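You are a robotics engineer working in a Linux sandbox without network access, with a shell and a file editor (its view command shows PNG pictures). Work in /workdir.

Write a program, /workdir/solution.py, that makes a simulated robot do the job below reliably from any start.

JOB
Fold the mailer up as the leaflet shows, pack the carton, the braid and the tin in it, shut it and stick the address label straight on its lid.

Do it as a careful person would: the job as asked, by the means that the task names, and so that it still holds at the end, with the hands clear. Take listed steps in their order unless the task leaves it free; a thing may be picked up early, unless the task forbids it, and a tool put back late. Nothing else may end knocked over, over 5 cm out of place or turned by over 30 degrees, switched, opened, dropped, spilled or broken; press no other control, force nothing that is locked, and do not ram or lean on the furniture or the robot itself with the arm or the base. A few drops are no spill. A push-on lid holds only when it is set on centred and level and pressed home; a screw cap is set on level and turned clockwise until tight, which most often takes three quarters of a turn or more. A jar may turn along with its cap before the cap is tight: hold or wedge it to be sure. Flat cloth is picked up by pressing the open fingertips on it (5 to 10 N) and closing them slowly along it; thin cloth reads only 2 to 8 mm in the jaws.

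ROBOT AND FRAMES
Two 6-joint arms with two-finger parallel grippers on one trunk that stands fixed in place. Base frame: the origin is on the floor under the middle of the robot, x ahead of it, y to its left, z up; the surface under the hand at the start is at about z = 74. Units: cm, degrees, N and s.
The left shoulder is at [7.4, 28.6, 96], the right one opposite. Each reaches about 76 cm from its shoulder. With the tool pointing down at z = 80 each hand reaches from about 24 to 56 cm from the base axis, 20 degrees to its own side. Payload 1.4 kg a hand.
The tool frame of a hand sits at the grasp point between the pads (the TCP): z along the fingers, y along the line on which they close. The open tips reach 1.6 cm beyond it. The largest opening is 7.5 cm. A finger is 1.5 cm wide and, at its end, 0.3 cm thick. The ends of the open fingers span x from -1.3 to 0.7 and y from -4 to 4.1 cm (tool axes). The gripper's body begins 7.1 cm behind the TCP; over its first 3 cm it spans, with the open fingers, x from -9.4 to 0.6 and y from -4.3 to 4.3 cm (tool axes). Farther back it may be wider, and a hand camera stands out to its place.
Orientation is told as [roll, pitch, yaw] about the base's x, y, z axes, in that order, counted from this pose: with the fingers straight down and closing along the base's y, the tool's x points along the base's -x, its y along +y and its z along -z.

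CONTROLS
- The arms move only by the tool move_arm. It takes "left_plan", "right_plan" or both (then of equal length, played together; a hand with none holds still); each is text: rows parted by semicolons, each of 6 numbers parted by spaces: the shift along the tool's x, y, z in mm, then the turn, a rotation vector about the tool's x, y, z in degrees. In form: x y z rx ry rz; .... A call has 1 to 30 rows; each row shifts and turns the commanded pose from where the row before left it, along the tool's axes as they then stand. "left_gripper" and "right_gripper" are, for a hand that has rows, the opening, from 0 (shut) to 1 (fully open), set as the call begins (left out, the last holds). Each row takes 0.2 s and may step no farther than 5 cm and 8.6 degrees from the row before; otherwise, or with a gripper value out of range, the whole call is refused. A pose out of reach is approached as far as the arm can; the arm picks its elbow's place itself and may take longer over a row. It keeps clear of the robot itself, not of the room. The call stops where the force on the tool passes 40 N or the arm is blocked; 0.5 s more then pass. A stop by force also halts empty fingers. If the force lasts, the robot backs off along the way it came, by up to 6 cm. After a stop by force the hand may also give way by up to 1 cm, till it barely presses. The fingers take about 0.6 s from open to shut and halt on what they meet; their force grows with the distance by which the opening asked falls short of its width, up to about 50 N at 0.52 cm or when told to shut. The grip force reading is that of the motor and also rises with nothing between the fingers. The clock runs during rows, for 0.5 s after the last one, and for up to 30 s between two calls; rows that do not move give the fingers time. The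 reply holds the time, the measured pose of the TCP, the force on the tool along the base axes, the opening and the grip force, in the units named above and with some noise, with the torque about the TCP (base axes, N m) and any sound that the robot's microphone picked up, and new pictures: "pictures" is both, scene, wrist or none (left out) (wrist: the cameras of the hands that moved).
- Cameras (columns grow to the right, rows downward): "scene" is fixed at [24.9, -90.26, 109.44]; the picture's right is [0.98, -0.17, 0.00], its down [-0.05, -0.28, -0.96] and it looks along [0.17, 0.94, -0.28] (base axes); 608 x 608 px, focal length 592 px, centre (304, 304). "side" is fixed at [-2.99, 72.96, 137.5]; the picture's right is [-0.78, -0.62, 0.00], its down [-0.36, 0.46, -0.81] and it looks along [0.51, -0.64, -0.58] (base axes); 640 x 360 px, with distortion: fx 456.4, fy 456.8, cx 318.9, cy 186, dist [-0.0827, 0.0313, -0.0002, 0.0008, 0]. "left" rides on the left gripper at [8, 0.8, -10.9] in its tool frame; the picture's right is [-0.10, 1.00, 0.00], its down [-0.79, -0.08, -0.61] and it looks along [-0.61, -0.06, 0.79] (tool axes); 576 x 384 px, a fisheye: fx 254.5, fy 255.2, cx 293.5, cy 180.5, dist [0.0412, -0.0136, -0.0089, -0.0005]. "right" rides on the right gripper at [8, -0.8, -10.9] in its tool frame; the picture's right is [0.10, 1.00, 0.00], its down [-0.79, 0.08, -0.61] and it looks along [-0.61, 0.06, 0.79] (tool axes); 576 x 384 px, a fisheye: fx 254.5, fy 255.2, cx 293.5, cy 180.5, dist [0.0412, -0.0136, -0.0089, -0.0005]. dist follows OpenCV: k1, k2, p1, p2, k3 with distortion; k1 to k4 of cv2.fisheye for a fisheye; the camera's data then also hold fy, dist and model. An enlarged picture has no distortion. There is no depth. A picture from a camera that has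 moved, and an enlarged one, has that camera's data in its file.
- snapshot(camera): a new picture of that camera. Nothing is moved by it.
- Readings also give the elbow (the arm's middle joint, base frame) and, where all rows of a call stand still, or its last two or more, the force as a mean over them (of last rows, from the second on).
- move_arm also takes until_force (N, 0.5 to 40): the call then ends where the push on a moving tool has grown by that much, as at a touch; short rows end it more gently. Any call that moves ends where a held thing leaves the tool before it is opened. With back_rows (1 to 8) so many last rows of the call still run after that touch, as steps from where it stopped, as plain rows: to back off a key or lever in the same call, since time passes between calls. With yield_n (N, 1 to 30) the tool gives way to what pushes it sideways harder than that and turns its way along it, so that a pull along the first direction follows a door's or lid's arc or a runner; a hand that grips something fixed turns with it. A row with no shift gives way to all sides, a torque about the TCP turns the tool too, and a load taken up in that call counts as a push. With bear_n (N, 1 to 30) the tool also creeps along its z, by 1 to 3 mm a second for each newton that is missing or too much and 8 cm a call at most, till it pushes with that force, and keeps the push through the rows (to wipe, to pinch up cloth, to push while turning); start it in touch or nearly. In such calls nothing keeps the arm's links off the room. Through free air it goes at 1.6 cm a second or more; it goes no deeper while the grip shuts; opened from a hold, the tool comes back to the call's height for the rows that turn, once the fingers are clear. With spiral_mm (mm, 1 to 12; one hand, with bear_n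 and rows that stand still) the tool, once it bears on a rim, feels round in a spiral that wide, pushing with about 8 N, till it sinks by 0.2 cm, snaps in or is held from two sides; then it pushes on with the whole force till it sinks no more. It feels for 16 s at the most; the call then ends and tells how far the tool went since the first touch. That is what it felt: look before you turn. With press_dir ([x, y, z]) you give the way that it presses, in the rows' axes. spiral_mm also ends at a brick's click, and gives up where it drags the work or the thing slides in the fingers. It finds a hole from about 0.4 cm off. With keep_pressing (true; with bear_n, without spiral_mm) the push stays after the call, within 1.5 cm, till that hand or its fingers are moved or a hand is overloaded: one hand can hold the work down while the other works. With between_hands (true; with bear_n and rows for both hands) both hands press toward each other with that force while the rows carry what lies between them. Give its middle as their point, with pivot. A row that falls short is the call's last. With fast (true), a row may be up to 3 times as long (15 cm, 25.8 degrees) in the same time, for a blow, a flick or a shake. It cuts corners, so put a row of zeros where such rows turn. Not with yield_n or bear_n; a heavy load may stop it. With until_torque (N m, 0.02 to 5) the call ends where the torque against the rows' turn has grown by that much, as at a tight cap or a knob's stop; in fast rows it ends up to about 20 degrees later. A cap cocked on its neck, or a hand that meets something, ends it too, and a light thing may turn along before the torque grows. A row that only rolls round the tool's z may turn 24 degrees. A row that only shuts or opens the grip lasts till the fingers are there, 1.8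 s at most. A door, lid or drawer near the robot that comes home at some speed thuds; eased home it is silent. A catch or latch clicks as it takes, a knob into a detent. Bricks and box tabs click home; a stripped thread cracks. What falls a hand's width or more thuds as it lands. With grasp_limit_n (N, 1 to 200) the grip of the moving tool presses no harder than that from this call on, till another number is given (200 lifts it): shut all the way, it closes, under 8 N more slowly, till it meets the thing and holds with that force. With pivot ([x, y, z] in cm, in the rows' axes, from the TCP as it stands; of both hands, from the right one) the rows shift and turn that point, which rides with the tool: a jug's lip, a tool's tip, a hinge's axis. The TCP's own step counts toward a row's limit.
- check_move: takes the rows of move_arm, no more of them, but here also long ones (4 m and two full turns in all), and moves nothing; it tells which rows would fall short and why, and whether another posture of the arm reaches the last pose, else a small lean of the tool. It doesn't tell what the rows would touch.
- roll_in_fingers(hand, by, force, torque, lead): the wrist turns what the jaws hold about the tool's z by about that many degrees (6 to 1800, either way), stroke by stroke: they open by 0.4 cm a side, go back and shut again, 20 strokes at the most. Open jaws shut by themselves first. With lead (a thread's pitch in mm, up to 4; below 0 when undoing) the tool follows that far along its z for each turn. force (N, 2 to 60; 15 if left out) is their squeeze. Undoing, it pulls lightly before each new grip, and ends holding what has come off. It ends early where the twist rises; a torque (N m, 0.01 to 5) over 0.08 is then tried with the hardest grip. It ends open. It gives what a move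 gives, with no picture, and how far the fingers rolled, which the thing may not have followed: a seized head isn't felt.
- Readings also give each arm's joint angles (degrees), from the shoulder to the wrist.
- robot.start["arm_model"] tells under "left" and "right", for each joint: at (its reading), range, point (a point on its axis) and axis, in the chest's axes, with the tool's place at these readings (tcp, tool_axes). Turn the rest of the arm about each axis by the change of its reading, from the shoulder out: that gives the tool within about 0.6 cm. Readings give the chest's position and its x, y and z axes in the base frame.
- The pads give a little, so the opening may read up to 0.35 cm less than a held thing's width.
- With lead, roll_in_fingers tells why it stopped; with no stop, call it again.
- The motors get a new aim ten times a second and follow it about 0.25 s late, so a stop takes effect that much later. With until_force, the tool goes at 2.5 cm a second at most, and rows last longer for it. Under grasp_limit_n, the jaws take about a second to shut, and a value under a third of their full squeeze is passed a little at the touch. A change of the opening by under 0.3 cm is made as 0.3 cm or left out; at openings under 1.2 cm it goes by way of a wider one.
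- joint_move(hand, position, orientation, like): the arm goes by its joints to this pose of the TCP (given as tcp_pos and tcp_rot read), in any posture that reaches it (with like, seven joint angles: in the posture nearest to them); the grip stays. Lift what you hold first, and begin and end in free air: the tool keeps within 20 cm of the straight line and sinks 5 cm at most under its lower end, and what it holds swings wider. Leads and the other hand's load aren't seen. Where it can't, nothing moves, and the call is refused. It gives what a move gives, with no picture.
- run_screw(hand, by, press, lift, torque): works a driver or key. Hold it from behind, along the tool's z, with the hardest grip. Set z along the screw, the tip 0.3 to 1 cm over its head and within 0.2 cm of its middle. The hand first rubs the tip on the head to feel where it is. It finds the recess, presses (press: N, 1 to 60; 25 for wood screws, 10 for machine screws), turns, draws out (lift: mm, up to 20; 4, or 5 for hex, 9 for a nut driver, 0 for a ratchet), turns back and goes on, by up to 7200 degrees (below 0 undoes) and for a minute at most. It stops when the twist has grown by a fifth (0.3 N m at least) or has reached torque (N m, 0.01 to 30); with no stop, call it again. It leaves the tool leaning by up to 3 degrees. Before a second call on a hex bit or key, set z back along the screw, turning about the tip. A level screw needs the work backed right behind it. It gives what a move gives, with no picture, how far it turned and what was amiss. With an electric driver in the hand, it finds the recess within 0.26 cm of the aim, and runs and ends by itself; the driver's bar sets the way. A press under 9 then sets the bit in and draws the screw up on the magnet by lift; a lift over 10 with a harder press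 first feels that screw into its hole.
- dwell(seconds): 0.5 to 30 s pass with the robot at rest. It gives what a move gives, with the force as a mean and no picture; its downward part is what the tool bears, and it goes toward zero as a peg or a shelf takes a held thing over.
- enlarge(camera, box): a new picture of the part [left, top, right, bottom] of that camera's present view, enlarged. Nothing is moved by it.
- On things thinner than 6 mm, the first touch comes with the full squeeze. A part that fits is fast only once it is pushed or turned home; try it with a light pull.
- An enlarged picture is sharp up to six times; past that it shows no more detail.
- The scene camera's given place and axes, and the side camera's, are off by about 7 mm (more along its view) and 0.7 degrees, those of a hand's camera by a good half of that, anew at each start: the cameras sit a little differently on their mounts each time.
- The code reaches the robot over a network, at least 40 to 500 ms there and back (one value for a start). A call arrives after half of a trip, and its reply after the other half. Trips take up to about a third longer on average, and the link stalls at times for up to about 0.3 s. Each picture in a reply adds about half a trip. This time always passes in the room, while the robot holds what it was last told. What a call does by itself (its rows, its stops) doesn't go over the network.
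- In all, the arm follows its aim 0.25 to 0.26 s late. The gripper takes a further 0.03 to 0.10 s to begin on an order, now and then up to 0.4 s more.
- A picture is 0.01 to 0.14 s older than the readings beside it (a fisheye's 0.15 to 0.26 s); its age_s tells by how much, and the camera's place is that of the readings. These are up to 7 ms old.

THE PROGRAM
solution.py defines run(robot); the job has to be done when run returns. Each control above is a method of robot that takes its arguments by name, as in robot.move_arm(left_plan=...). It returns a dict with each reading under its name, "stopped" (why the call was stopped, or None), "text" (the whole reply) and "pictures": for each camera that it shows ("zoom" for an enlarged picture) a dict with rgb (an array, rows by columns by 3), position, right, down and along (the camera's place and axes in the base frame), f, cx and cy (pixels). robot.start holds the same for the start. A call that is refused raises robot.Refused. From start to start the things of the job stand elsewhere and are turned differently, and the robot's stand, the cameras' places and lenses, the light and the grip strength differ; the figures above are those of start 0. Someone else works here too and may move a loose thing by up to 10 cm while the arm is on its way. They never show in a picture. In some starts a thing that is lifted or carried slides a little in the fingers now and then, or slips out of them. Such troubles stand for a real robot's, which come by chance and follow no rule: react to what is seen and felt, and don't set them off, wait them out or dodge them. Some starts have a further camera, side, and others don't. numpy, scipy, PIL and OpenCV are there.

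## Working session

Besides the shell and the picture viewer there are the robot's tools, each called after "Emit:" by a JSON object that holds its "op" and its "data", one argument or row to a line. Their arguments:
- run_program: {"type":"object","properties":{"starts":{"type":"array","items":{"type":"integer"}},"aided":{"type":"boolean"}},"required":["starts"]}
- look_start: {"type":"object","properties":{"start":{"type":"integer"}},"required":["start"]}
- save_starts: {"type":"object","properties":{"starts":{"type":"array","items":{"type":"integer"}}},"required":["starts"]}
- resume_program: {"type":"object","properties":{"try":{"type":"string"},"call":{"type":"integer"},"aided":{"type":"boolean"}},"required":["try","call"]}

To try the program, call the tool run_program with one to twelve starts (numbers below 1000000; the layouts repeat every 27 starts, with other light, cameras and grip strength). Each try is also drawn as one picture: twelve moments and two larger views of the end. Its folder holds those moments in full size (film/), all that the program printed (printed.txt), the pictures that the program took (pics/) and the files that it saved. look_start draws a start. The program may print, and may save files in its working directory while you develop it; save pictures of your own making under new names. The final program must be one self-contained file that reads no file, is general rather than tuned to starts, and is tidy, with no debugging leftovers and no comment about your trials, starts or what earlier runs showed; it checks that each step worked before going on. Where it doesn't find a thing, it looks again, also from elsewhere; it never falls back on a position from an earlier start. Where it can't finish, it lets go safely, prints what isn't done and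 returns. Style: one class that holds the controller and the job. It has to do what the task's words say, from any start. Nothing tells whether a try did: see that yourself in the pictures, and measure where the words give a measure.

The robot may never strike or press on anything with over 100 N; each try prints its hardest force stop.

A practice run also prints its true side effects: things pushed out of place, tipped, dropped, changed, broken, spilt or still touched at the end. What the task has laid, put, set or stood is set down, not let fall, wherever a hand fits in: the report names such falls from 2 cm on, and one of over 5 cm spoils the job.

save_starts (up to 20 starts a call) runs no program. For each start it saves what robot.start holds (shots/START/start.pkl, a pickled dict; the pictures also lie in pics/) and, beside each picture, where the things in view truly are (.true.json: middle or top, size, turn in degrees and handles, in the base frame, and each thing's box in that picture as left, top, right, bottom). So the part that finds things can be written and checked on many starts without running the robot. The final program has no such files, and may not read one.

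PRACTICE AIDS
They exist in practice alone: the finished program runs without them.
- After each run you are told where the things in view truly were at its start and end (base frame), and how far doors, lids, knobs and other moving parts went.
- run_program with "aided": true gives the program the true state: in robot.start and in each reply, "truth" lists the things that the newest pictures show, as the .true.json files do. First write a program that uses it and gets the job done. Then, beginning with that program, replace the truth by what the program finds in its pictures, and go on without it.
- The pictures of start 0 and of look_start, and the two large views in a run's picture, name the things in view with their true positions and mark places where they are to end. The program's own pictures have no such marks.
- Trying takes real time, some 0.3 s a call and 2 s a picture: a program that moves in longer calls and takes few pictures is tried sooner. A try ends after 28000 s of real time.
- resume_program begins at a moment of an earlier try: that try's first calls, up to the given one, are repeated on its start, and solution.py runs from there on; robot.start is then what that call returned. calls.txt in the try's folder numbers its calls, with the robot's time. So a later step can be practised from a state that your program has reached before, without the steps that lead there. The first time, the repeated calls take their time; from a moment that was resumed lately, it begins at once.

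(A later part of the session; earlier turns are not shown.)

View /workdir/v/m.png

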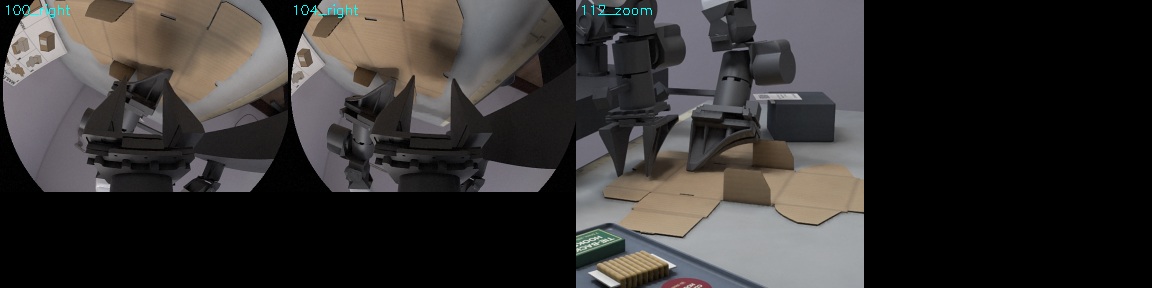

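```bash
cd /workdir && ls && wc -l src/*.py devh.py mock.py
```

```text
b.sh
blank0.py
cal7.pkl
core0.py
core1.py
devh.py
dv.py
fing.py
fit0.py
fit1.py
fit2.py
fit3.py
geo.py
head7.py
lg.sh
mock.py
pics
runs
shots
show.py
solution.py
src
st1.py
st2.py
st3.py
start0
t.py
tools_list.py
v
zs.sh
  372 src/0_head.py
  289 src/1_core.py
  109 src/2_drag.py
  116 src/3_fold.py
    0 src/9_tail.py
   63 devh.py
  123 mock.py
 1072 total
```

```bash
cd /workdir && cat src/0_head.py
```

```text
"""Folds a roll-end mailer, packs three things in it, shuts it and labels it.

Units are cm, degrees and N. Most poses are given in the mailer's frame: u to the right along
its length, v toward the lid, z up from the table.
"""
import cv2
import numpy as np
from scipy import ndimage
from scipy.optimize import least_squares
from scipy.spatial.transform import Rotation

HANDS = ('left', 'right')
SIDE = {'left': -1, 'right': 1}
OTHER = {'left': 'right', 'right': 'left'}
U, V, Z = np.eye(3)
TABLE = 74.0
CARD = 0.3

# The arms: the joints that move, their stiffness (N m/rad), and what is expected of their
# errors (six joint offsets, the camera mount's shift and turn, the sag of four joints).
JOINTS = [0, 1, 3, 4, 5, 6]
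STIFFNESS = np.array([200, 250, 200, 18, 14, 12.])
USUAL_ERRORS = np.r_[np.zeros(12), .05, .18, .38, .45]
ERROR_SPREAD = np.r_[[1.3] * 6, [.35] * 6, .02, .04, .1, .1]
OPENING = 7.5
TIP = 1.6
# Edges of an open finger as its camera sees them: two ends, the way out, points along it.
FINGER_EDGES = [((-1.01, 3.75, 1), (-3.2, 3.75, -2.2), (0, -1, 0), 10),
                ((.7, 4, 1.2), (.7, 4.375, -.9), (0, 1, 0), 7),
                ((.7, 4.648, -1.8), (.7, 5.77, -4.5), (0, 1, 0), 7),
                ((.7, 3.85, 1.33), (.7, 3.95, 1.33), (0, 0, 1), 3)]

# The mailer's creases and its height when folded.
WALL, EAR, OUTER, LID, WING, TUCK = 5.15, 9.0, 9.33, 12.41, 8.19, 22.33
HEIGHT = 7.46


def cutting_pattern():
    """Each panel's parent, a point on its crease, the crease's axis and its outline when flat."""
    def whole(half):
        return half + [(-u, v) for u, v in half[::-1]]

    ear = [(9, 5.45), (13.4, 5.45), (13.65, 5.7), (13.65, 10.7), (11, 12.15), (9, 12.2)]
    panels = {
        'base': (None, (0, 0), U, whole([(9.33, -5.15), (9.33, 5.15)])),
        'front': ('base', (0, -WALL), -U, whole([(9, -5.15), (9, -12.4), (1.1, -12.4), (.95, -11.85),
                                                 (.4, -11.42)])),
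        'back': ('base', (0, WALL), U, whole([(9, 5.15), (9, 12.41)])),
        'lid': ('back', (0, LID), U, whole([(8.19, 12.41), (8.19, 22.33)])),
        'tuck': ('lid', (0, TUCK), U, whole([(7.7, 22.33), (7.7, 27), (7.45, 28), (6.7, 28.75), (5.7, 29)]))}
    for hand, g in SIDE.items():
        for name, parent, crease, outline in (
                ('front ear', 'front', EAR, [(u, -v) for u, v in ear]),
                ('back ear', 'back', EAR, ear),
                ('outer', 'base', OUTER, [(9.33, -5.3), (16.64, -5.3), (16.64, 5.3), (9.33, 5.3)]),
                ('top', f'{hand} outer', 16.64, [(16.64, -4.9), (17.3, -4.9), (17.3, 4.9), (16.64, 4.9)]),
                ('inner', f'{hand} top', 17.3, [(17.3, -4.9), (24.3, -4.65), (24.3, -.9), (24.6, -.8),
                                                (24.6, .8), (24.3, .9), (24.3, 4.65), (17.3, 4.9)]),
                ('wing', 'lid', WING, [(8.19, 12.6), (9.6, 12.85), (11, 13.5), (12.7, 14.9), (14.45, 16.8),
                                       (14.45, 19.5), (8.19, 21.5)])):
            panels[f'{hand} {name}'] = (parent, (g * crease, 0), -g * V, [(g * u, v) for u, v in outline])
    return panels


PANELS = cutting_pattern()


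# ---------------------------------------------------------------- geometry

def unit(a):
    a = np.asarray(a, float)
    return a / np.linalg.norm(a, axis=-1, keepdims=True)


def spin(vector):
    """The rotation matrix of a rotation vector in degrees."""
    return cv2.Rodrigues(np.radians(np.asarray(vector, float)))[0]


def spin_of(matrix):
    return Rotation.from_matrix(matrix).as_rotvec(degrees=True)


def cos(angle):
    return np.cos(np.radians(angle))


def sin(angle):
    return np.sin(np.radians(angle))


def frame_of(place):
    """Origin and axes of a frame that lies on the table at (x, y, yaw)."""
    return np.array([place[0], place[1], TABLE]), spin(Z * place[2])


def pose(point, axes, part=(0, 0, TIP), push=(0, 0, 0)):
    """The TCP's place, axes and wrench that put a part of the tool at a point, pushing there."""
    arm = axes @ np.asarray(part, float)
    return np.asarray(point, float) - arm, axes, np.r_[push, np.cross(arm, push)]


def across(hand, tilt=0, pitch=0):
    """Tool axes with the jaws closing along u, the wrist leaning to its own side and to the robot."""
    return spin(V * SIDE[hand] * tilt) @ spin(U * pitch) @ np.array([[0, -1, 0], [-1, 0, 0], [0, 0, -1.]])


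def along(hand, tilt=0, pitch=0):
    """The same with the jaws closing along v and the camera on the hand's own side."""
    g = SIDE[hand]
    return spin(U * pitch) @ spin(V * g * tilt) @ np.diag([g, -g, -1.])


def tip_for(pitch):
    """The corner of the shut fingertips that is lowest when the hand is pitched back."""
    return np.array([.7 * np.clip(pitch / 5, 0, 1), 0, TIP])


def arc(crease, out, upright, gap, corner=0):
    """Gives poses in which the outer finger's pad works on a flap, at an angle and a radius from its crease.

    The flap lies along `out`; `upright` are the tool's axes with the jaws closing that way.
    """
    crease, out = np.asarray(crease, float), np.asarray(out, float)

    def at(angle, radius, tilt, inward=0, onward=0, down=0, up=0, gap=gap):
        ray, ahead = out * cos(angle) + Z * sin(angle), Z * cos(angle) - out * sin(angle)
        return pose(crease + radius * ray + up * Z, spin(np.cross(Z, out) * tilt) @ upright,
                    (corner, np.sign(upright[:, 1] @ out) * gap / 2, TIP), onward * ahead - inward * ray - down * Z)
    return at


def lifted(target, shift):
    return target[0] + shift, target[1], np.zeros(6)


def panel_frames(angles):
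    """Rotation and shift of every panel from where it lies flat, given the creases' angles."""
    frames = {None: (np.eye(3), Z * CARD / 2)}
    for name, (parent, crease, axis, _) in PANELS.items():
        fold, crease = spin(axis * angles.get(name, 0)), np.r_[crease, 0]
        turn, shift = frames[parent]
        frames[name] = turn @ fold, shift + turn @ (crease - fold @ crease)
    return frames


def rim(outline, step=.5):
    """Points round an outline, each with a second one ahead of it and a third outside it."""
    corners = np.c_[outline, np.zeros(len(outline))]
    sense = np.sign(np.cross(corners, np.roll(corners, -1, 0))[:, 2].sum())
    points = []
    for a, b in zip(corners, np.roll(corners, -1, 0)):
        count, ahead = max(1, int(np.linalg.norm(b - a) / step)), unit(b - a) * .05
        for p in a + np.outer((np.arange(count) + .5) / count, b - a):
            points.append((p, p + ahead, p + sense * np.cross(ahead, Z)))
    return np.array(points)


RIMS = {name: rim(panel[3]) for name, panel in PANELS.items()}


def mailer_rims(place, angles):
    origin, axes = frame_of(place)
    frames = panel_frames(angles)
    return {name: (points @ frames[name][0].T + frames[name][1]) @ axes.T + origin
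            for name, points in RIMS.items()}


# ---------------------------------------------------------------- pictures

def project(view, points):
    x, y, z = np.moveaxis((points - view['position']) @ view['axes'].T, -1, 0)
    if view.get('model') == 'fisheye':
        radius = np.hypot(x, y) + 1e-9
        angle = np.arctan2(radius, z)
        scale = angle * np.polyval(np.r_[view['dist'][::-1], 1], np.minimum(angle, 1.4) ** 2) / radius
    else:
        scale = 1 / np.maximum(z, 1e-3)
    return np.stack([x * scale * view['f'] + view['cx'], y * scale * view.get('fy', view['f']) + view['cy']], -1)


def sample(image, pixels, outside=np.nan):
    flat = np.clip(pixels, -9, 9999).astype(np.float32).reshape(pixels.shape[0], -1, 2)
    values = cv2.remap(image, flat[..., 0], flat[..., 1], cv2.INTER_LINEAR, borderValue=[outside] * 3)
    return values.reshape(pixels.shape[:-1] + image.shape[2:])


def make_view(picture):
    """A picture with its camera's axes as a matrix, its brightness and its likeness to brown card."""
    rgb = cv2.GaussianBlur(picture['rgb'].astype(np.float32), (0, 0), .7)
    return dict(picture, rgb=rgb, position=np.array(picture['position'], float),
                axes=np.array([picture[k] for k in ('right', 'down', 'along')], float),
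                light=rgb.mean(-1), brown=(rgb[..., 0] - rgb[..., 2]) / (rgb.sum(-1) + 60))


def nudged(view, change):
    """The view with its camera shifted and turned."""
    return dict(view, position=view['position'] + change[:3], axes=view['axes'] @ spin(change[3:6]).T)


def cover(view, rims):
    """The pixels that the panels cover."""
    mask = np.zeros(view['light'].shape, np.uint8)
    for points in rims.values():
        outline = np.round(np.clip(project(view, points[:, 0]), -2000, 2000) * 8).astype(np.int32)
        cv2.fillPoly(mask, [outline], 1, cv2.LINE_8, 3)
    return mask.astype(np.float32)


def edge_pixels(view, points):
    """Where rim points fall in a picture, and the way out of the rim there."""
    pixel, ahead, out = np.moveaxis(project(view, points), 1, 0)
    normal = unit(ahead - pixel + 1e-9)[:, ::-1] * [1, -1]
    return pixel, normal * np.sign(((out - pixel) * normal).sum(1))[:, None]


def against_table(view, rims):
    """Tells for all rim points whether they show against the background rather than against card."""
    pixel, normal = edge_pixels(view, np.concatenate(list(rims.values())))
    beyond = pixel[:, None] + np.array([2.5, 4, 6])[:, None] * normal[:, None]
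    return sample(cover(view, rims), beyond, 1).max(1) < .3


def find_edges(view, field, points, reach, least):
    """Looks across each rim point for the steepest drop of a field, where nothing dark hides it."""
    pixel, normal = edge_pixels(view, points)
    steps = np.arange(-reach - 4, reach + 4.01, .5)
    line = pixel[:, None] + steps[:, None] * normal[:, None]
    values, light = sample(field, line), sample(view['light'], line)
    drop = np.nan_to_num(ndimage.correlate1d(values, np.r_[np.ones(4), 0, -np.ones(4)] / 4, axis=1))
    drop[:, 8:-8] *= light[:, 16:] > .5 * light[:, :-16]
    best = 8 + np.argmax((drop * (1 - .3 * (steps / (reach + 1)) ** 2))[:, 8:-8], 1)
    a, b, c = (drop[np.arange(len(best)), best + k] for k in (-1, 0, 1))
    distance = steps[best] + .5 * np.clip(.5 * (a - c) / (a - 2 * b + c - 1e-9), -1, 1)
    return pixel + distance[:, None] * normal, normal, b > least


def fit_edges(model, fields, spread, reaches, least, wanted=None):
    """Fits the numbers x so that the rims of model(x), a list of (view, rim points), lie on edges.

    Returns x, how well it is known (its information matrix) and which rim points met an edge.
    """
    spread = np.asarray(spread, float)
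    x = np.zeros(len(spread))
    for reach in reaches:
        found = [find_edges(view, field, points, reach, least) for (view, points), field in zip(model(x), fields)]
        pixel, normal, seen = (np.concatenate(part) for part in zip(*found))
        if wanted:
            seen &= wanted(x)

        def misfit(x):
            now = np.concatenate([project(view, points[:, 0]) for view, points in model(x)])
            return ((now - pixel) * normal).sum(1)[seen]

        scatter = max(.5, reach / 5)
        slope = np.array([(misfit(x + e) - misfit(x)) * 1e3 for e in np.eye(len(x)) / 1e3]).T
        for _ in range(4):
            off = misfit(x)
            weighted = slope.T / (scatter ** 2 + off ** 2)
            known = weighted @ slope + np.diag(spread ** -2)
            x = x - np.linalg.solve(known, weighted @ off + x / spread ** 2)
    seen[seen] = np.abs(misfit(x)) < 1.3
    return x, known, seen


def camera_from_blank(view, place, reaches=(30, 30, 20, 12, 8, 4, 3)):
    """Corrects a view's camera so that it shows the flat blank at the given place."""
    rims = mailer_rims(place, {})
    points = np.concatenate(list(rims.values())) + Z * CARD / 2
    change, known, seen = fit_edges(lambda x: [(nudged(view, x), points)], [view['brown']], [1] * 3 + [3.5] * 3,
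                                    reaches, .05, lambda x: against_table(nudged(view, x), rims))
    view = nudged(view, change)
    return view, known, seen.sum(), seen.sum() / max(1, (against_table(view, rims) & clear(view, points)).sum())


def clear(view, points):
    """Which rim points lie in the picture, away from the dark hands and other dark things."""
    light = sample(cv2.erode(view['light'], np.ones((7, 7))), project(view, points[:, :1]), 0)[:, 0]
    return light > .4 * np.percentile(view['light'], 85)


def top_view(view, field, origin, shape, step, height=0):
    """A field as seen from straight above; rows go along the base's x, columns along its y."""
    x, y = np.indices(shape) * step
    return sample(field, project(view, np.stack([x + origin[0], y + origin[1], 0 * x + TABLE + height], -1)))


def blank_seen_at(view):
    """The place (x, y, yaw) at which the flat blank best matches one picture."""
    origin, shape = (-10, -70), (110, 141)
    brown, light = (top_view(view, view[k], origin, shape, 1) for k in ('brown', 'light'))
    bright = light > .4 * np.percentile(view['light'], 85)
    middle = brown[25:75, 35:105][bright[25:75, 35:105]]
    grey, card = np.percentile(middle, [15, 90])
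    evidence = np.where(bright, np.clip((brown - grey) / (card - grey) * 2 - 1, -1, 1), 0).astype(np.float32)
    best = -np.inf, None
    for yaw in range(-180, 180, 3):
        shadow = np.zeros((69, 69), np.uint8)
        for panel in PANELS.values():
            outline = np.array(panel[3]) @ spin(Z * yaw)[:2, :2].T + 34
            cv2.fillPoly(shadow, [np.round(outline[:, ::-1] * 8).astype(np.int32)], 1, cv2.LINE_8, 3)
        template = 2 * shadow.astype(np.float32) - cv2.dilate(shadow, np.ones((7, 7)))
        _, score, _, (column, row) = cv2.minMaxLoc(cv2.matchTemplate(evidence, template, cv2.TM_CCORR))
        if score > best[0]:
            best = score, np.array([origin[0] + row + 34, origin[1] + column + 34, yaw], float)
    return best[1]


def mount_from_fingers(view):
    """How far a hand camera sits from its given place, from the outline of the open fingers."""
    points = []
    for a, b, out, count in FINGER_EDGES:
        for p in np.linspace(a, b, count):
            finger = np.array([p, p + .05 * unit(np.subtract(b, a)), p + .05 * np.array(out)])
            points += [finger, finger * [1, -1, 1]]
    tcp, axes = view['tool']
    view = dict(view, position=axes.T @ (view['position'] - tcp), axes=view['axes'] @ axes)
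    change, known, seen = fit_edges(lambda x: [(nudged(view, x), np.array(points))], [-view['light']], [.35] * 6,
                                    (14, 10, 5, 3, 2.5), 12)
    return change, known, seen.mean()


def own_hand(view):
    """The pixels in which a hand camera sees its own gripper."""
    tcp, axes = view['tool']
    mask = np.zeros(view['light'].shape, np.uint8)
    finger = np.array([(.7, 0, TIP), (-.6, 0, TIP), (.7, .6, 0), (-9.4, 0, -5.2), (-9.4, 1.5, -6.3), (.7, 2.3, -5.3),
                       (.7, 0, -6.3)]) + V * view['gap'] / 2
    palm = np.array([(x, y, z) for x in (.7, -9.4) for y in (-6, 0, 6) for z in (-6.3, -12)])
    for part in (finger, finger * [1, -1, 1], palm):
        cv2.fillConvexPoly(mask, cv2.convexHull(project(view, tcp + part @ axes.T).astype(np.int32)), 1)
    return cv2.dilate(mask, np.ones((13, 13))) > 0


def card_evidence(view):
    """Per pixel +1 for card, -1 for table, and 0 where a hand or something dark is seen."""
    grey, card = view['browns']
    evidence = np.clip((view['brown'] - grey) / (card - grey) * 2 - 1, -1, 1)
    return evidence * ((view['light'] > .3 * np.percentile(view['light'], 85)) & ~own_hand(view))


def likeliest(views, place, angles, name, candidates):
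    """The angle of one crease that best explains where the pictures show card."""
    evidence = [card_evidence(view) for view in views]
    scores = [sum((cover(view, rims) * seen).sum() for view, seen in zip(views, evidence))
              for rims in (mailer_rims(place, {**angles, name: angle}) for angle in candidates)]
    return candidates[int(np.argmax(scores))]


def table_colour(view, place):
    """The colour of the table round the flat blank."""
    blank = cover(view, mailer_rims(place, {}))
    ring = cv2.dilate(blank, np.ones((25, 25))) > cv2.dilate(blank, np.ones((7, 7)))
    return np.median(view['rgb'][ring & (view['light'] > .4 * np.percentile(view['light'], 85))], 0)


def slate_things(views, place):
    """The outlines, on the table, of the slate-blue things: the tray and the label feeder."""
    origin, shape, step = np.array([17, -70]), (120, 280), .5
    blue = dark = plain = 0
    for view in views:
        rgb = np.where(own_hand(view)[..., None], np.nan, cv2.blur(view['rgb'], (3, 3)))
        colour = top_view(view, rgb, origin, shape, step, .5) / table_colour(view, place)
        light = colour.mean(-1)
        bluish = (colour[..., 2] > 1.1 * colour[..., 0]) & (light > .15) & (light < .9)
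        blue, dark, plain = blue + bluish, dark + (light < .3), plain + (~bluish & (light > .45))
    mask = cv2.morphologyEx((blue > plain).astype(np.uint8), cv2.MORPH_OPEN, np.ones((3, 3)))
    mask = cv2.morphologyEx(cv2.dilate(mask, np.ones((17, 17))) & (blue + dark > plain), cv2.MORPH_OPEN, np.ones((3, 3)))
    mask = cv2.morphologyEx(mask, cv2.MORPH_CLOSE, np.ones((5, 5)))
    outlines = cv2.findContours(mask, cv2.RETR_EXTERNAL, cv2.CHAIN_APPROX_SIMPLE)[0]
    hulls = [cv2.convexHull(outline)[:, 0, ::-1] * step + origin for outline in outlines]
    return [hull for hull in hulls if 40 < cv2.contourArea(hull.astype(np.float32)) < 700]
```

```bash
cd /workdir && cat src/1_core.py
```

```text
class Trouble(Exception):
    """A step did not work."""


class MailerJob:
    """Controls the two arms and does the job."""

    def __init__(self, robot):
        self.robot, self.reply = robot, robot.start
        chest = np.array(robot.start['chest position'])
        self.arms = {}
        for hand in HANDS:
            model = robot.start['arm_model'][hand]
            self.arms[hand] = {
                'at': np.array(model['at'])[JOINTS], 'range': np.array(model['range'])[JOINTS],
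                'points': np.array(model['point'])[JOINTS] + chest, 'axes': unit(np.array(model['axis'])[JOINTS]),
                'tcp': np.array(model['tcp']) + chest,
                'tool': Rotation.from_matrix(np.array(model['tool_axes']).T).as_matrix()}
        self.errors = {hand: USUAL_ERRORS.copy() for hand in HANDS}
        self.command = {hand: self.reading(hand) for hand in HANDS}
        self.aim = {hand: self.where(hand) for hand in HANDS}
        self.sightings, self.mounts, self.browns = [], [], {}
        self.place = np.array([0, 0, -90.])
        self.angles = {}
        self.clicks = 0
        self.pinned = None

    # ------------------------------------------------------------ arms

    def forward(self, hand, joints):
        """The tool's pose, and the joints' axes and places, at these joint angles."""
        arm, turn, shift, axes, points = self.arms[hand], np.eye(3), np.zeros(3), [], []
        for axis, point, angle in zip(arm['axes'], arm['points'], joints - arm['at']):
            axes.append(turn @ axis)
            points.append(turn @ point + shift)
            turn = turn @ spin(axis * angle)
            shift = points[-1] - turn @ point
        return turn @ arm['tcp'] + shift, turn @ arm['tool'], np.array(axes), np.array(points)

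    def inverse(self, hand, tcp, tool, joints=None, margin=1):
        """Joint angles for a pose, and by how much they miss it."""
        arm = self.arms[hand]
        joints = np.array([0, 20, 80, 80, 90, 0.]) if joints is None else joints
        for _ in range(60):
            now, now_tool, axes, points = self.forward(hand, joints)
            miss = np.r_[tcp - now, 20 * np.radians(spin_of(tool @ now_tool.T))]
            if np.linalg.norm(miss) < .005:
                break
            slope = np.r_[np.cross(axes, now - points).T, 20 * axes.T]
            step = np.degrees(np.linalg.solve(slope.T @ slope + .5 * np.eye(6), slope.T @ miss))
            step *= min(1, 20 / np.abs(step).max())
            joints = np.clip(joints + step, arm['range'][:, 0] + margin, arm['range'][:, 1] - margin)
        return joints, np.linalg.norm(miss)

    def weight_on(self, hand, joints):
        """The torques (N m) that the arm's own weight puts on its joints."""
        tcp, tool, axes, points = self.forward(hand, joints)
        masses = np.array([0, 1.2, 1, .4, .4, .7])
        centres = np.array([points[0], points[1:3].mean(0), points[2:4].mean(0), points[4], points[4],
                            tcp - 12 * tool[:, 2]])
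        return np.array([axes[i] @ np.cross(masses[i:] @ (centres[i:] - points[i]), -.098 * Z) for i in range(6)])

    @staticmethod
    def deflection(errors, torques):
        """How far the joints truly stand from their readings under these torques."""
        return errors[:6] + np.r_[0, errors[12:], 0] * torques

    def reading(self, hand):
        turn = Rotation.from_euler('xyz', self.reply[f'{hand}_tcp_rot'], degrees=True).as_matrix()
        return np.array(self.reply[f'{hand}_tcp_pos']), turn * [-1, 1, -1]

    def joints(self, hand):
        return self.inverse(hand, *self.reading(hand), np.array(self.reply[f'{hand}_joint angles'])[JOINTS], 0)[0]

    def where(self, hand):
        """The tool's true pose in the base frame."""
        joints = self.joints(hand)
        joints = joints + self.deflection(self.errors[hand], self.weight_on(hand, joints))
        return self.forward(hand, joints)[:2] + (np.zeros(6),)

    def to_base(self, target, place=None):
        origin, axes = frame_of(self.place if place is None else place)
        return origin + axes @ target[0], axes @ target[1], (target[2].reshape(2, 3) @ axes.T).ravel()

    def to_mailer(self, target):
        origin, axes = frame_of(self.place)
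        return axes.T @ (target[0] - origin), axes.T @ target[1], (target[2].reshape(2, 3) @ axes).ravel()

    def reaches(self, hand, targets, place=None):
        """Whether the arm reaches these poses with its joints well inside their ranges."""
        joints = None
        for target in targets:
            joints, miss = self.inverse(hand, *self.to_base(target, place)[:2], joints, 6)
            if miss > .1:
                return False
        return True

    def least_pitch(self, hand, targets_at, pitches, place=None):
        """The first of the pitches at which the arm reaches all of targets_at(pitch)."""
        for pitch in pitches:
            if self.reaches(hand, targets_at(pitch), place):
                return pitch
        raise Trouble(f'the {hand} hand cannot reach its work')

    def command_for(self, hand, target, joints):
        """The pose to ask for so that the soft arm gets to the target and pushes as it says."""
        tcp, tool, wrench = target
        joints, miss = self.inverse(hand, tcp, tool, joints)
        if miss > .5:
            raise Trouble(f'a pose is out of the {hand} hand\'s reach')
        _, _, axes, points = self.forward(hand, joints)
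        push = (np.cross(axes, tcp - points) @ wrench[:3] + axes @ wrench[3:]) / 100
        sag = self.deflection(self.errors[hand], self.weight_on(hand, joints) - push)
        return self.forward(hand, joints - sag + np.degrees(push / STIFFNESS))[:2], joints

    def drive(self, ways, grip=None, step=3.0, hold=0, **options):
        """Moves the hands through poses of the base frame, in rows no longer than step."""
        rows = {hand: [] for hand in ways}
        last = {hand: self.aim[hand] for hand in ways}
        for k in range(max(map(len, ways.values()))):
            goal = {hand: way[min(k, len(way) - 1)] for hand, way in ways.items()}
            change = {hand: (goal[hand][0] - a[0], spin_of(a[1].T @ goal[hand][1]), goal[hand][2] - a[2])
                      for hand, a in last.items()}
            count = max(int(np.ceil(max(np.linalg.norm(shift) / step, np.linalg.norm(turn) / min(7.5, 4 * step),
                                        np.linalg.norm(push[:3]) / 3, .5) - 1e-6))
                        for shift, turn, push in change.values())
            for hand, (shift, turn, push) in change.items():
                a = last[hand]
                rows[hand] += [(a[0] + shift * t, a[1] @ spin(turn * t), a[2] + push * t)
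                               for t in np.arange(1, count + 1) / count]
            last = goal
        commands = {hand: [] for hand in ways}
        for hand in ways:
            rows[hand] += rows[hand][-1:] * hold
            joints = self.joints(hand)
            for row in rows[hand]:
                command, joints = self.command_for(hand, row, joints)
                commands[hand].append(command)
        grips = {f'{hand}_gripper': gap / OPENING for hand, gap in (grip or {}).items()}
        for first in range(0, len(rows[hand]), 30):
            plans = {}
            for hand in ways:
                plan = []
                for row, (tcp, tool) in zip(rows[hand][first:first + 30], commands[hand][first:]):
                    before, axes = self.command[hand]
                    plan.append(' '.join(f'{x:.3f}' for x in [*(tcp - before) @ axes * 10, *spin_of(axes.T @ tool)]))
                    self.command[hand], self.aim[hand] = (tcp, tool), row
                plans[f'{hand}_plan'] = ';'.join(plan)
            self.listen(self.robot.move_arm(**plans, **grips, **options))
            grips = {}
            if self.reply['stopped'] or 'short' in self.reply['text']:
                for hand in ways:
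                    self.command[hand], self.aim[hand] = self.reading(hand), self.where(hand)
                raise Trouble(f'a move was cut short: {self.reply["stopped"] or "out of reach"}')

    def listen(self, reply):
        self.reply = reply
        self.clicks += str(reply.get('heard', '')).count('click')

    def move(self, ways, grip=None, **options):
        """Moves the hands through poses of the mailer's frame."""
        self.drive({hand: [self.to_base(target) for target in way] for hand, way in ways.items()}, grip, **options)

    def go(self, hand, *way, grip=None, **options):
        self.move({hand: way}, None if grip is None else {hand: grip}, **options)

    def pin(self, hand, u, v, tilt=25, pitches=(0, 8, 16, 24, 32), force=15, above=9):
        """Holds the card down on the table with one hand's shut fingertips."""
        def at(pitch, up=0, push=(0, 0, 0)):
            return pose((u, v, CARD + up), across(hand, tilt, pitch), tip_for(pitch), push)

        pitch = self.least_pitch(hand, lambda p: [at(p), at(p, 9)], pitches)
        self.go(hand, at(pitch, above), at(pitch, 1), grip=0)
        self.go(hand, at(pitch, -.1), at(pitch, -.1, -force * Z), step=.4)
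        self.pinned = hand, np.array([u, v, CARD - .1]), across(hand, tilt, pitch), tip_for(pitch), -force * Z

    def unpin(self, up=9):
        hand, point, axes, part, _ = self.pinned
        self.go(hand, pose(point + .2 * Z, axes, part), pose(point + up * Z, axes, part))
        self.pinned = None

    def work(self, hand, *way, grip=None, **options):
        """Moves one hand while the pinning hand takes up its sideways push."""
        holder, point, axes, part, push = self.pinned
        bracing = [pose(point, axes, part, push - target[2][:3] * [.8, .8, 0]) for target in way]
        self.move({hand: way, holder: bracing}, None if grip is None else {hand: grip}, **options)

    def settle(self, *hands):
        """In free air, draws the remembered command toward the reading, so that no offset builds up."""
        for hand in hands:
            (tcp, tool), (now, now_tool) = self.command[hand], self.reading(hand)
            self.command[hand] = tcp + .3 * (now - tcp), tool @ spin(.3 * spin_of(tool.T @ now_tool))

    # ------------------------------------------------------------ cameras

    def raw_view(self, hand):
        picture, joints = self.robot.snapshot(camera=hand)['pictures'][hand], self.joints(hand)
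        return dict(make_view(picture), hand=hand, tool=self.reading(hand), joints=joints,
                    torques=self.weight_on(hand, joints), gap=self.reply[f'{hand}_finger_gap'])

    def corrected(self, view, errors=None):
        """The view with its camera where it truly was."""
        errors = self.errors[view['hand']] if errors is None else errors
        tcp, tool = self.forward(view['hand'], view['joints'] + self.deflection(errors, view['torques']))[:2]
        read, read_tool = view['tool']
        return dict(view, tool=(tcp, tool), position=tcp + tool @ ((view['position'] - read) @ read_tool + errors[6:9]),
                    axes=view['axes'] @ read_tool @ spin(errors[9:12]).T @ tool.T)

    def view(self, hand):
        return dict(self.corrected(self.raw_view(hand)), browns=self.browns[hand])

    def locate(self, views, creases=(), reaches=(12, 8, 4, 3), fixed=False):
        """Fits the mailer's place and the named creases to its outline; gives the share of it that fits."""
        def state(x):
            return self.place + x[:3], {**self.angles, **{name: self.angles.get(name, 0) + change
                                                          for name, change in zip(creases, x[3:])}}

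        def model(x):
            points = np.concatenate(list(mailer_rims(*state(x)).values()))
            return [(view, points + Z * CARD / 2) for view in views]

        def wanted(x):
            return np.concatenate([against_table(view, mailer_rims(*state(x))) for view in views])

        spread = ([.02, .02, .1] if fixed else [1, 1, 3]) + [10] * len(creases)
        x, _, seen = fit_edges(model, [view['brown'] for view in views], spread, reaches, .05, wanted)
        visible = wanted(x) & np.concatenate([clear(view, points) for view, points in model(x)])
        self.place, self.angles = state(x)
        return (seen & visible).sum() / max(visible.sum(), 30)

    def calibrate(self, sightings):
        """Fits the arms' errors and the blank's places to groups of pictures of the flat blank."""
        def misfit(x):
            errors = dict(zip(HANDS, x[:32].reshape(2, 16)))
            parts = [(errors[hand] - USUAL_ERRORS) / ERROR_SPREAD for hand in HANDS]
            parts += [weight @ (errors[hand][6:12] - mount) for hand, mount, weight in self.mounts]
            for group, place in zip(sightings, x[32:].reshape(-1, 3)):
                origin, axes = frame_of(place)
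                for raw, position, camera, weight in group['views']:
                    view = self.corrected(raw, errors[raw['hand']])
                    parts.append(weight @ np.r_[(view['position'] - origin) @ axes - position,
                                                spin_of((view['axes'] @ axes).T @ camera)])
            return np.concatenate(parts)

        first = np.concatenate([self.errors[hand] for hand in HANDS] + [group['place'] for group in sightings])
        fit = least_squares(misfit, first, max_nfev=6)
        newest = fit.fun[-6 * len(sightings[-1]['views']):]
        return fit.x, np.sqrt(np.mean(newest ** 2))

    def survey(self, stations):
        """Looks at the flat blank from several stations, which calibrates the arms and finds the blank."""
        for _ in range(3):
            group, views = {'views': []}, []
            for station in stations:
                self.drive({hand: [station[hand]] for hand in HANDS}, {hand: OPENING for hand in HANDS}, step=4)
                self.settle(*HANDS)
                for hand in HANDS:
                    raw = self.raw_view(hand)
                    mount, known, share = mount_from_fingers(raw)
                    if share > .7:
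                        spread = np.linalg.inv(known) + np.diag([.06] * 3 + [.1] * 3) ** 2
                        self.mounts.append((hand, mount, np.linalg.cholesky(np.linalg.inv(spread)).T))
                    view = self.corrected(raw)
                    place = blank_seen_at(view)
                    view, known, count, share = camera_from_blank(view, place)
                    if count < 80 or share < .75:
                        continue
                    origin, axes = frame_of(place)
                    both = np.kron(np.eye(2), axes)
                    spread = 2 * both.T @ np.linalg.inv(known) @ both + np.diag([.07] * 3 + [.12] * 3) ** 2
                    numbers = {key: raw[key] for key in ('hand', 'tool', 'joints', 'torques', 'position', 'axes')}
                    group['views'].append((numbers, (view['position'] - origin) @ axes, view['axes'] @ axes,
                                           np.linalg.cholesky(np.linalg.inv(spread)).T))
                    group['place'] = place
                    views.append(raw)
                    inside = cv2.erode(cover(view, mailer_rims(place, {})), np.ones((7, 7))) > own_hand(raw)
                    red, green, blue = table_colour(view, place)
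                    self.browns[hand] = (red - blue) / (red + green + blue + 60), np.median(view['brown'][inside])
            if {view['hand'] for view in views} != set(HANDS):
                continue
            x, misfit = self.calibrate(self.sightings + [group])
            if misfit < 2.5:
                self.errors, self.place = dict(zip(HANDS, x[:32].reshape(2, 16))), x[-3:]
                self.sightings.append(dict(group, place=self.place))
                self.aim = {hand: self.where(hand) for hand in HANDS}
                return [self.corrected(view) for view in views]
        raise Trouble('the flat mailer was not found')
```

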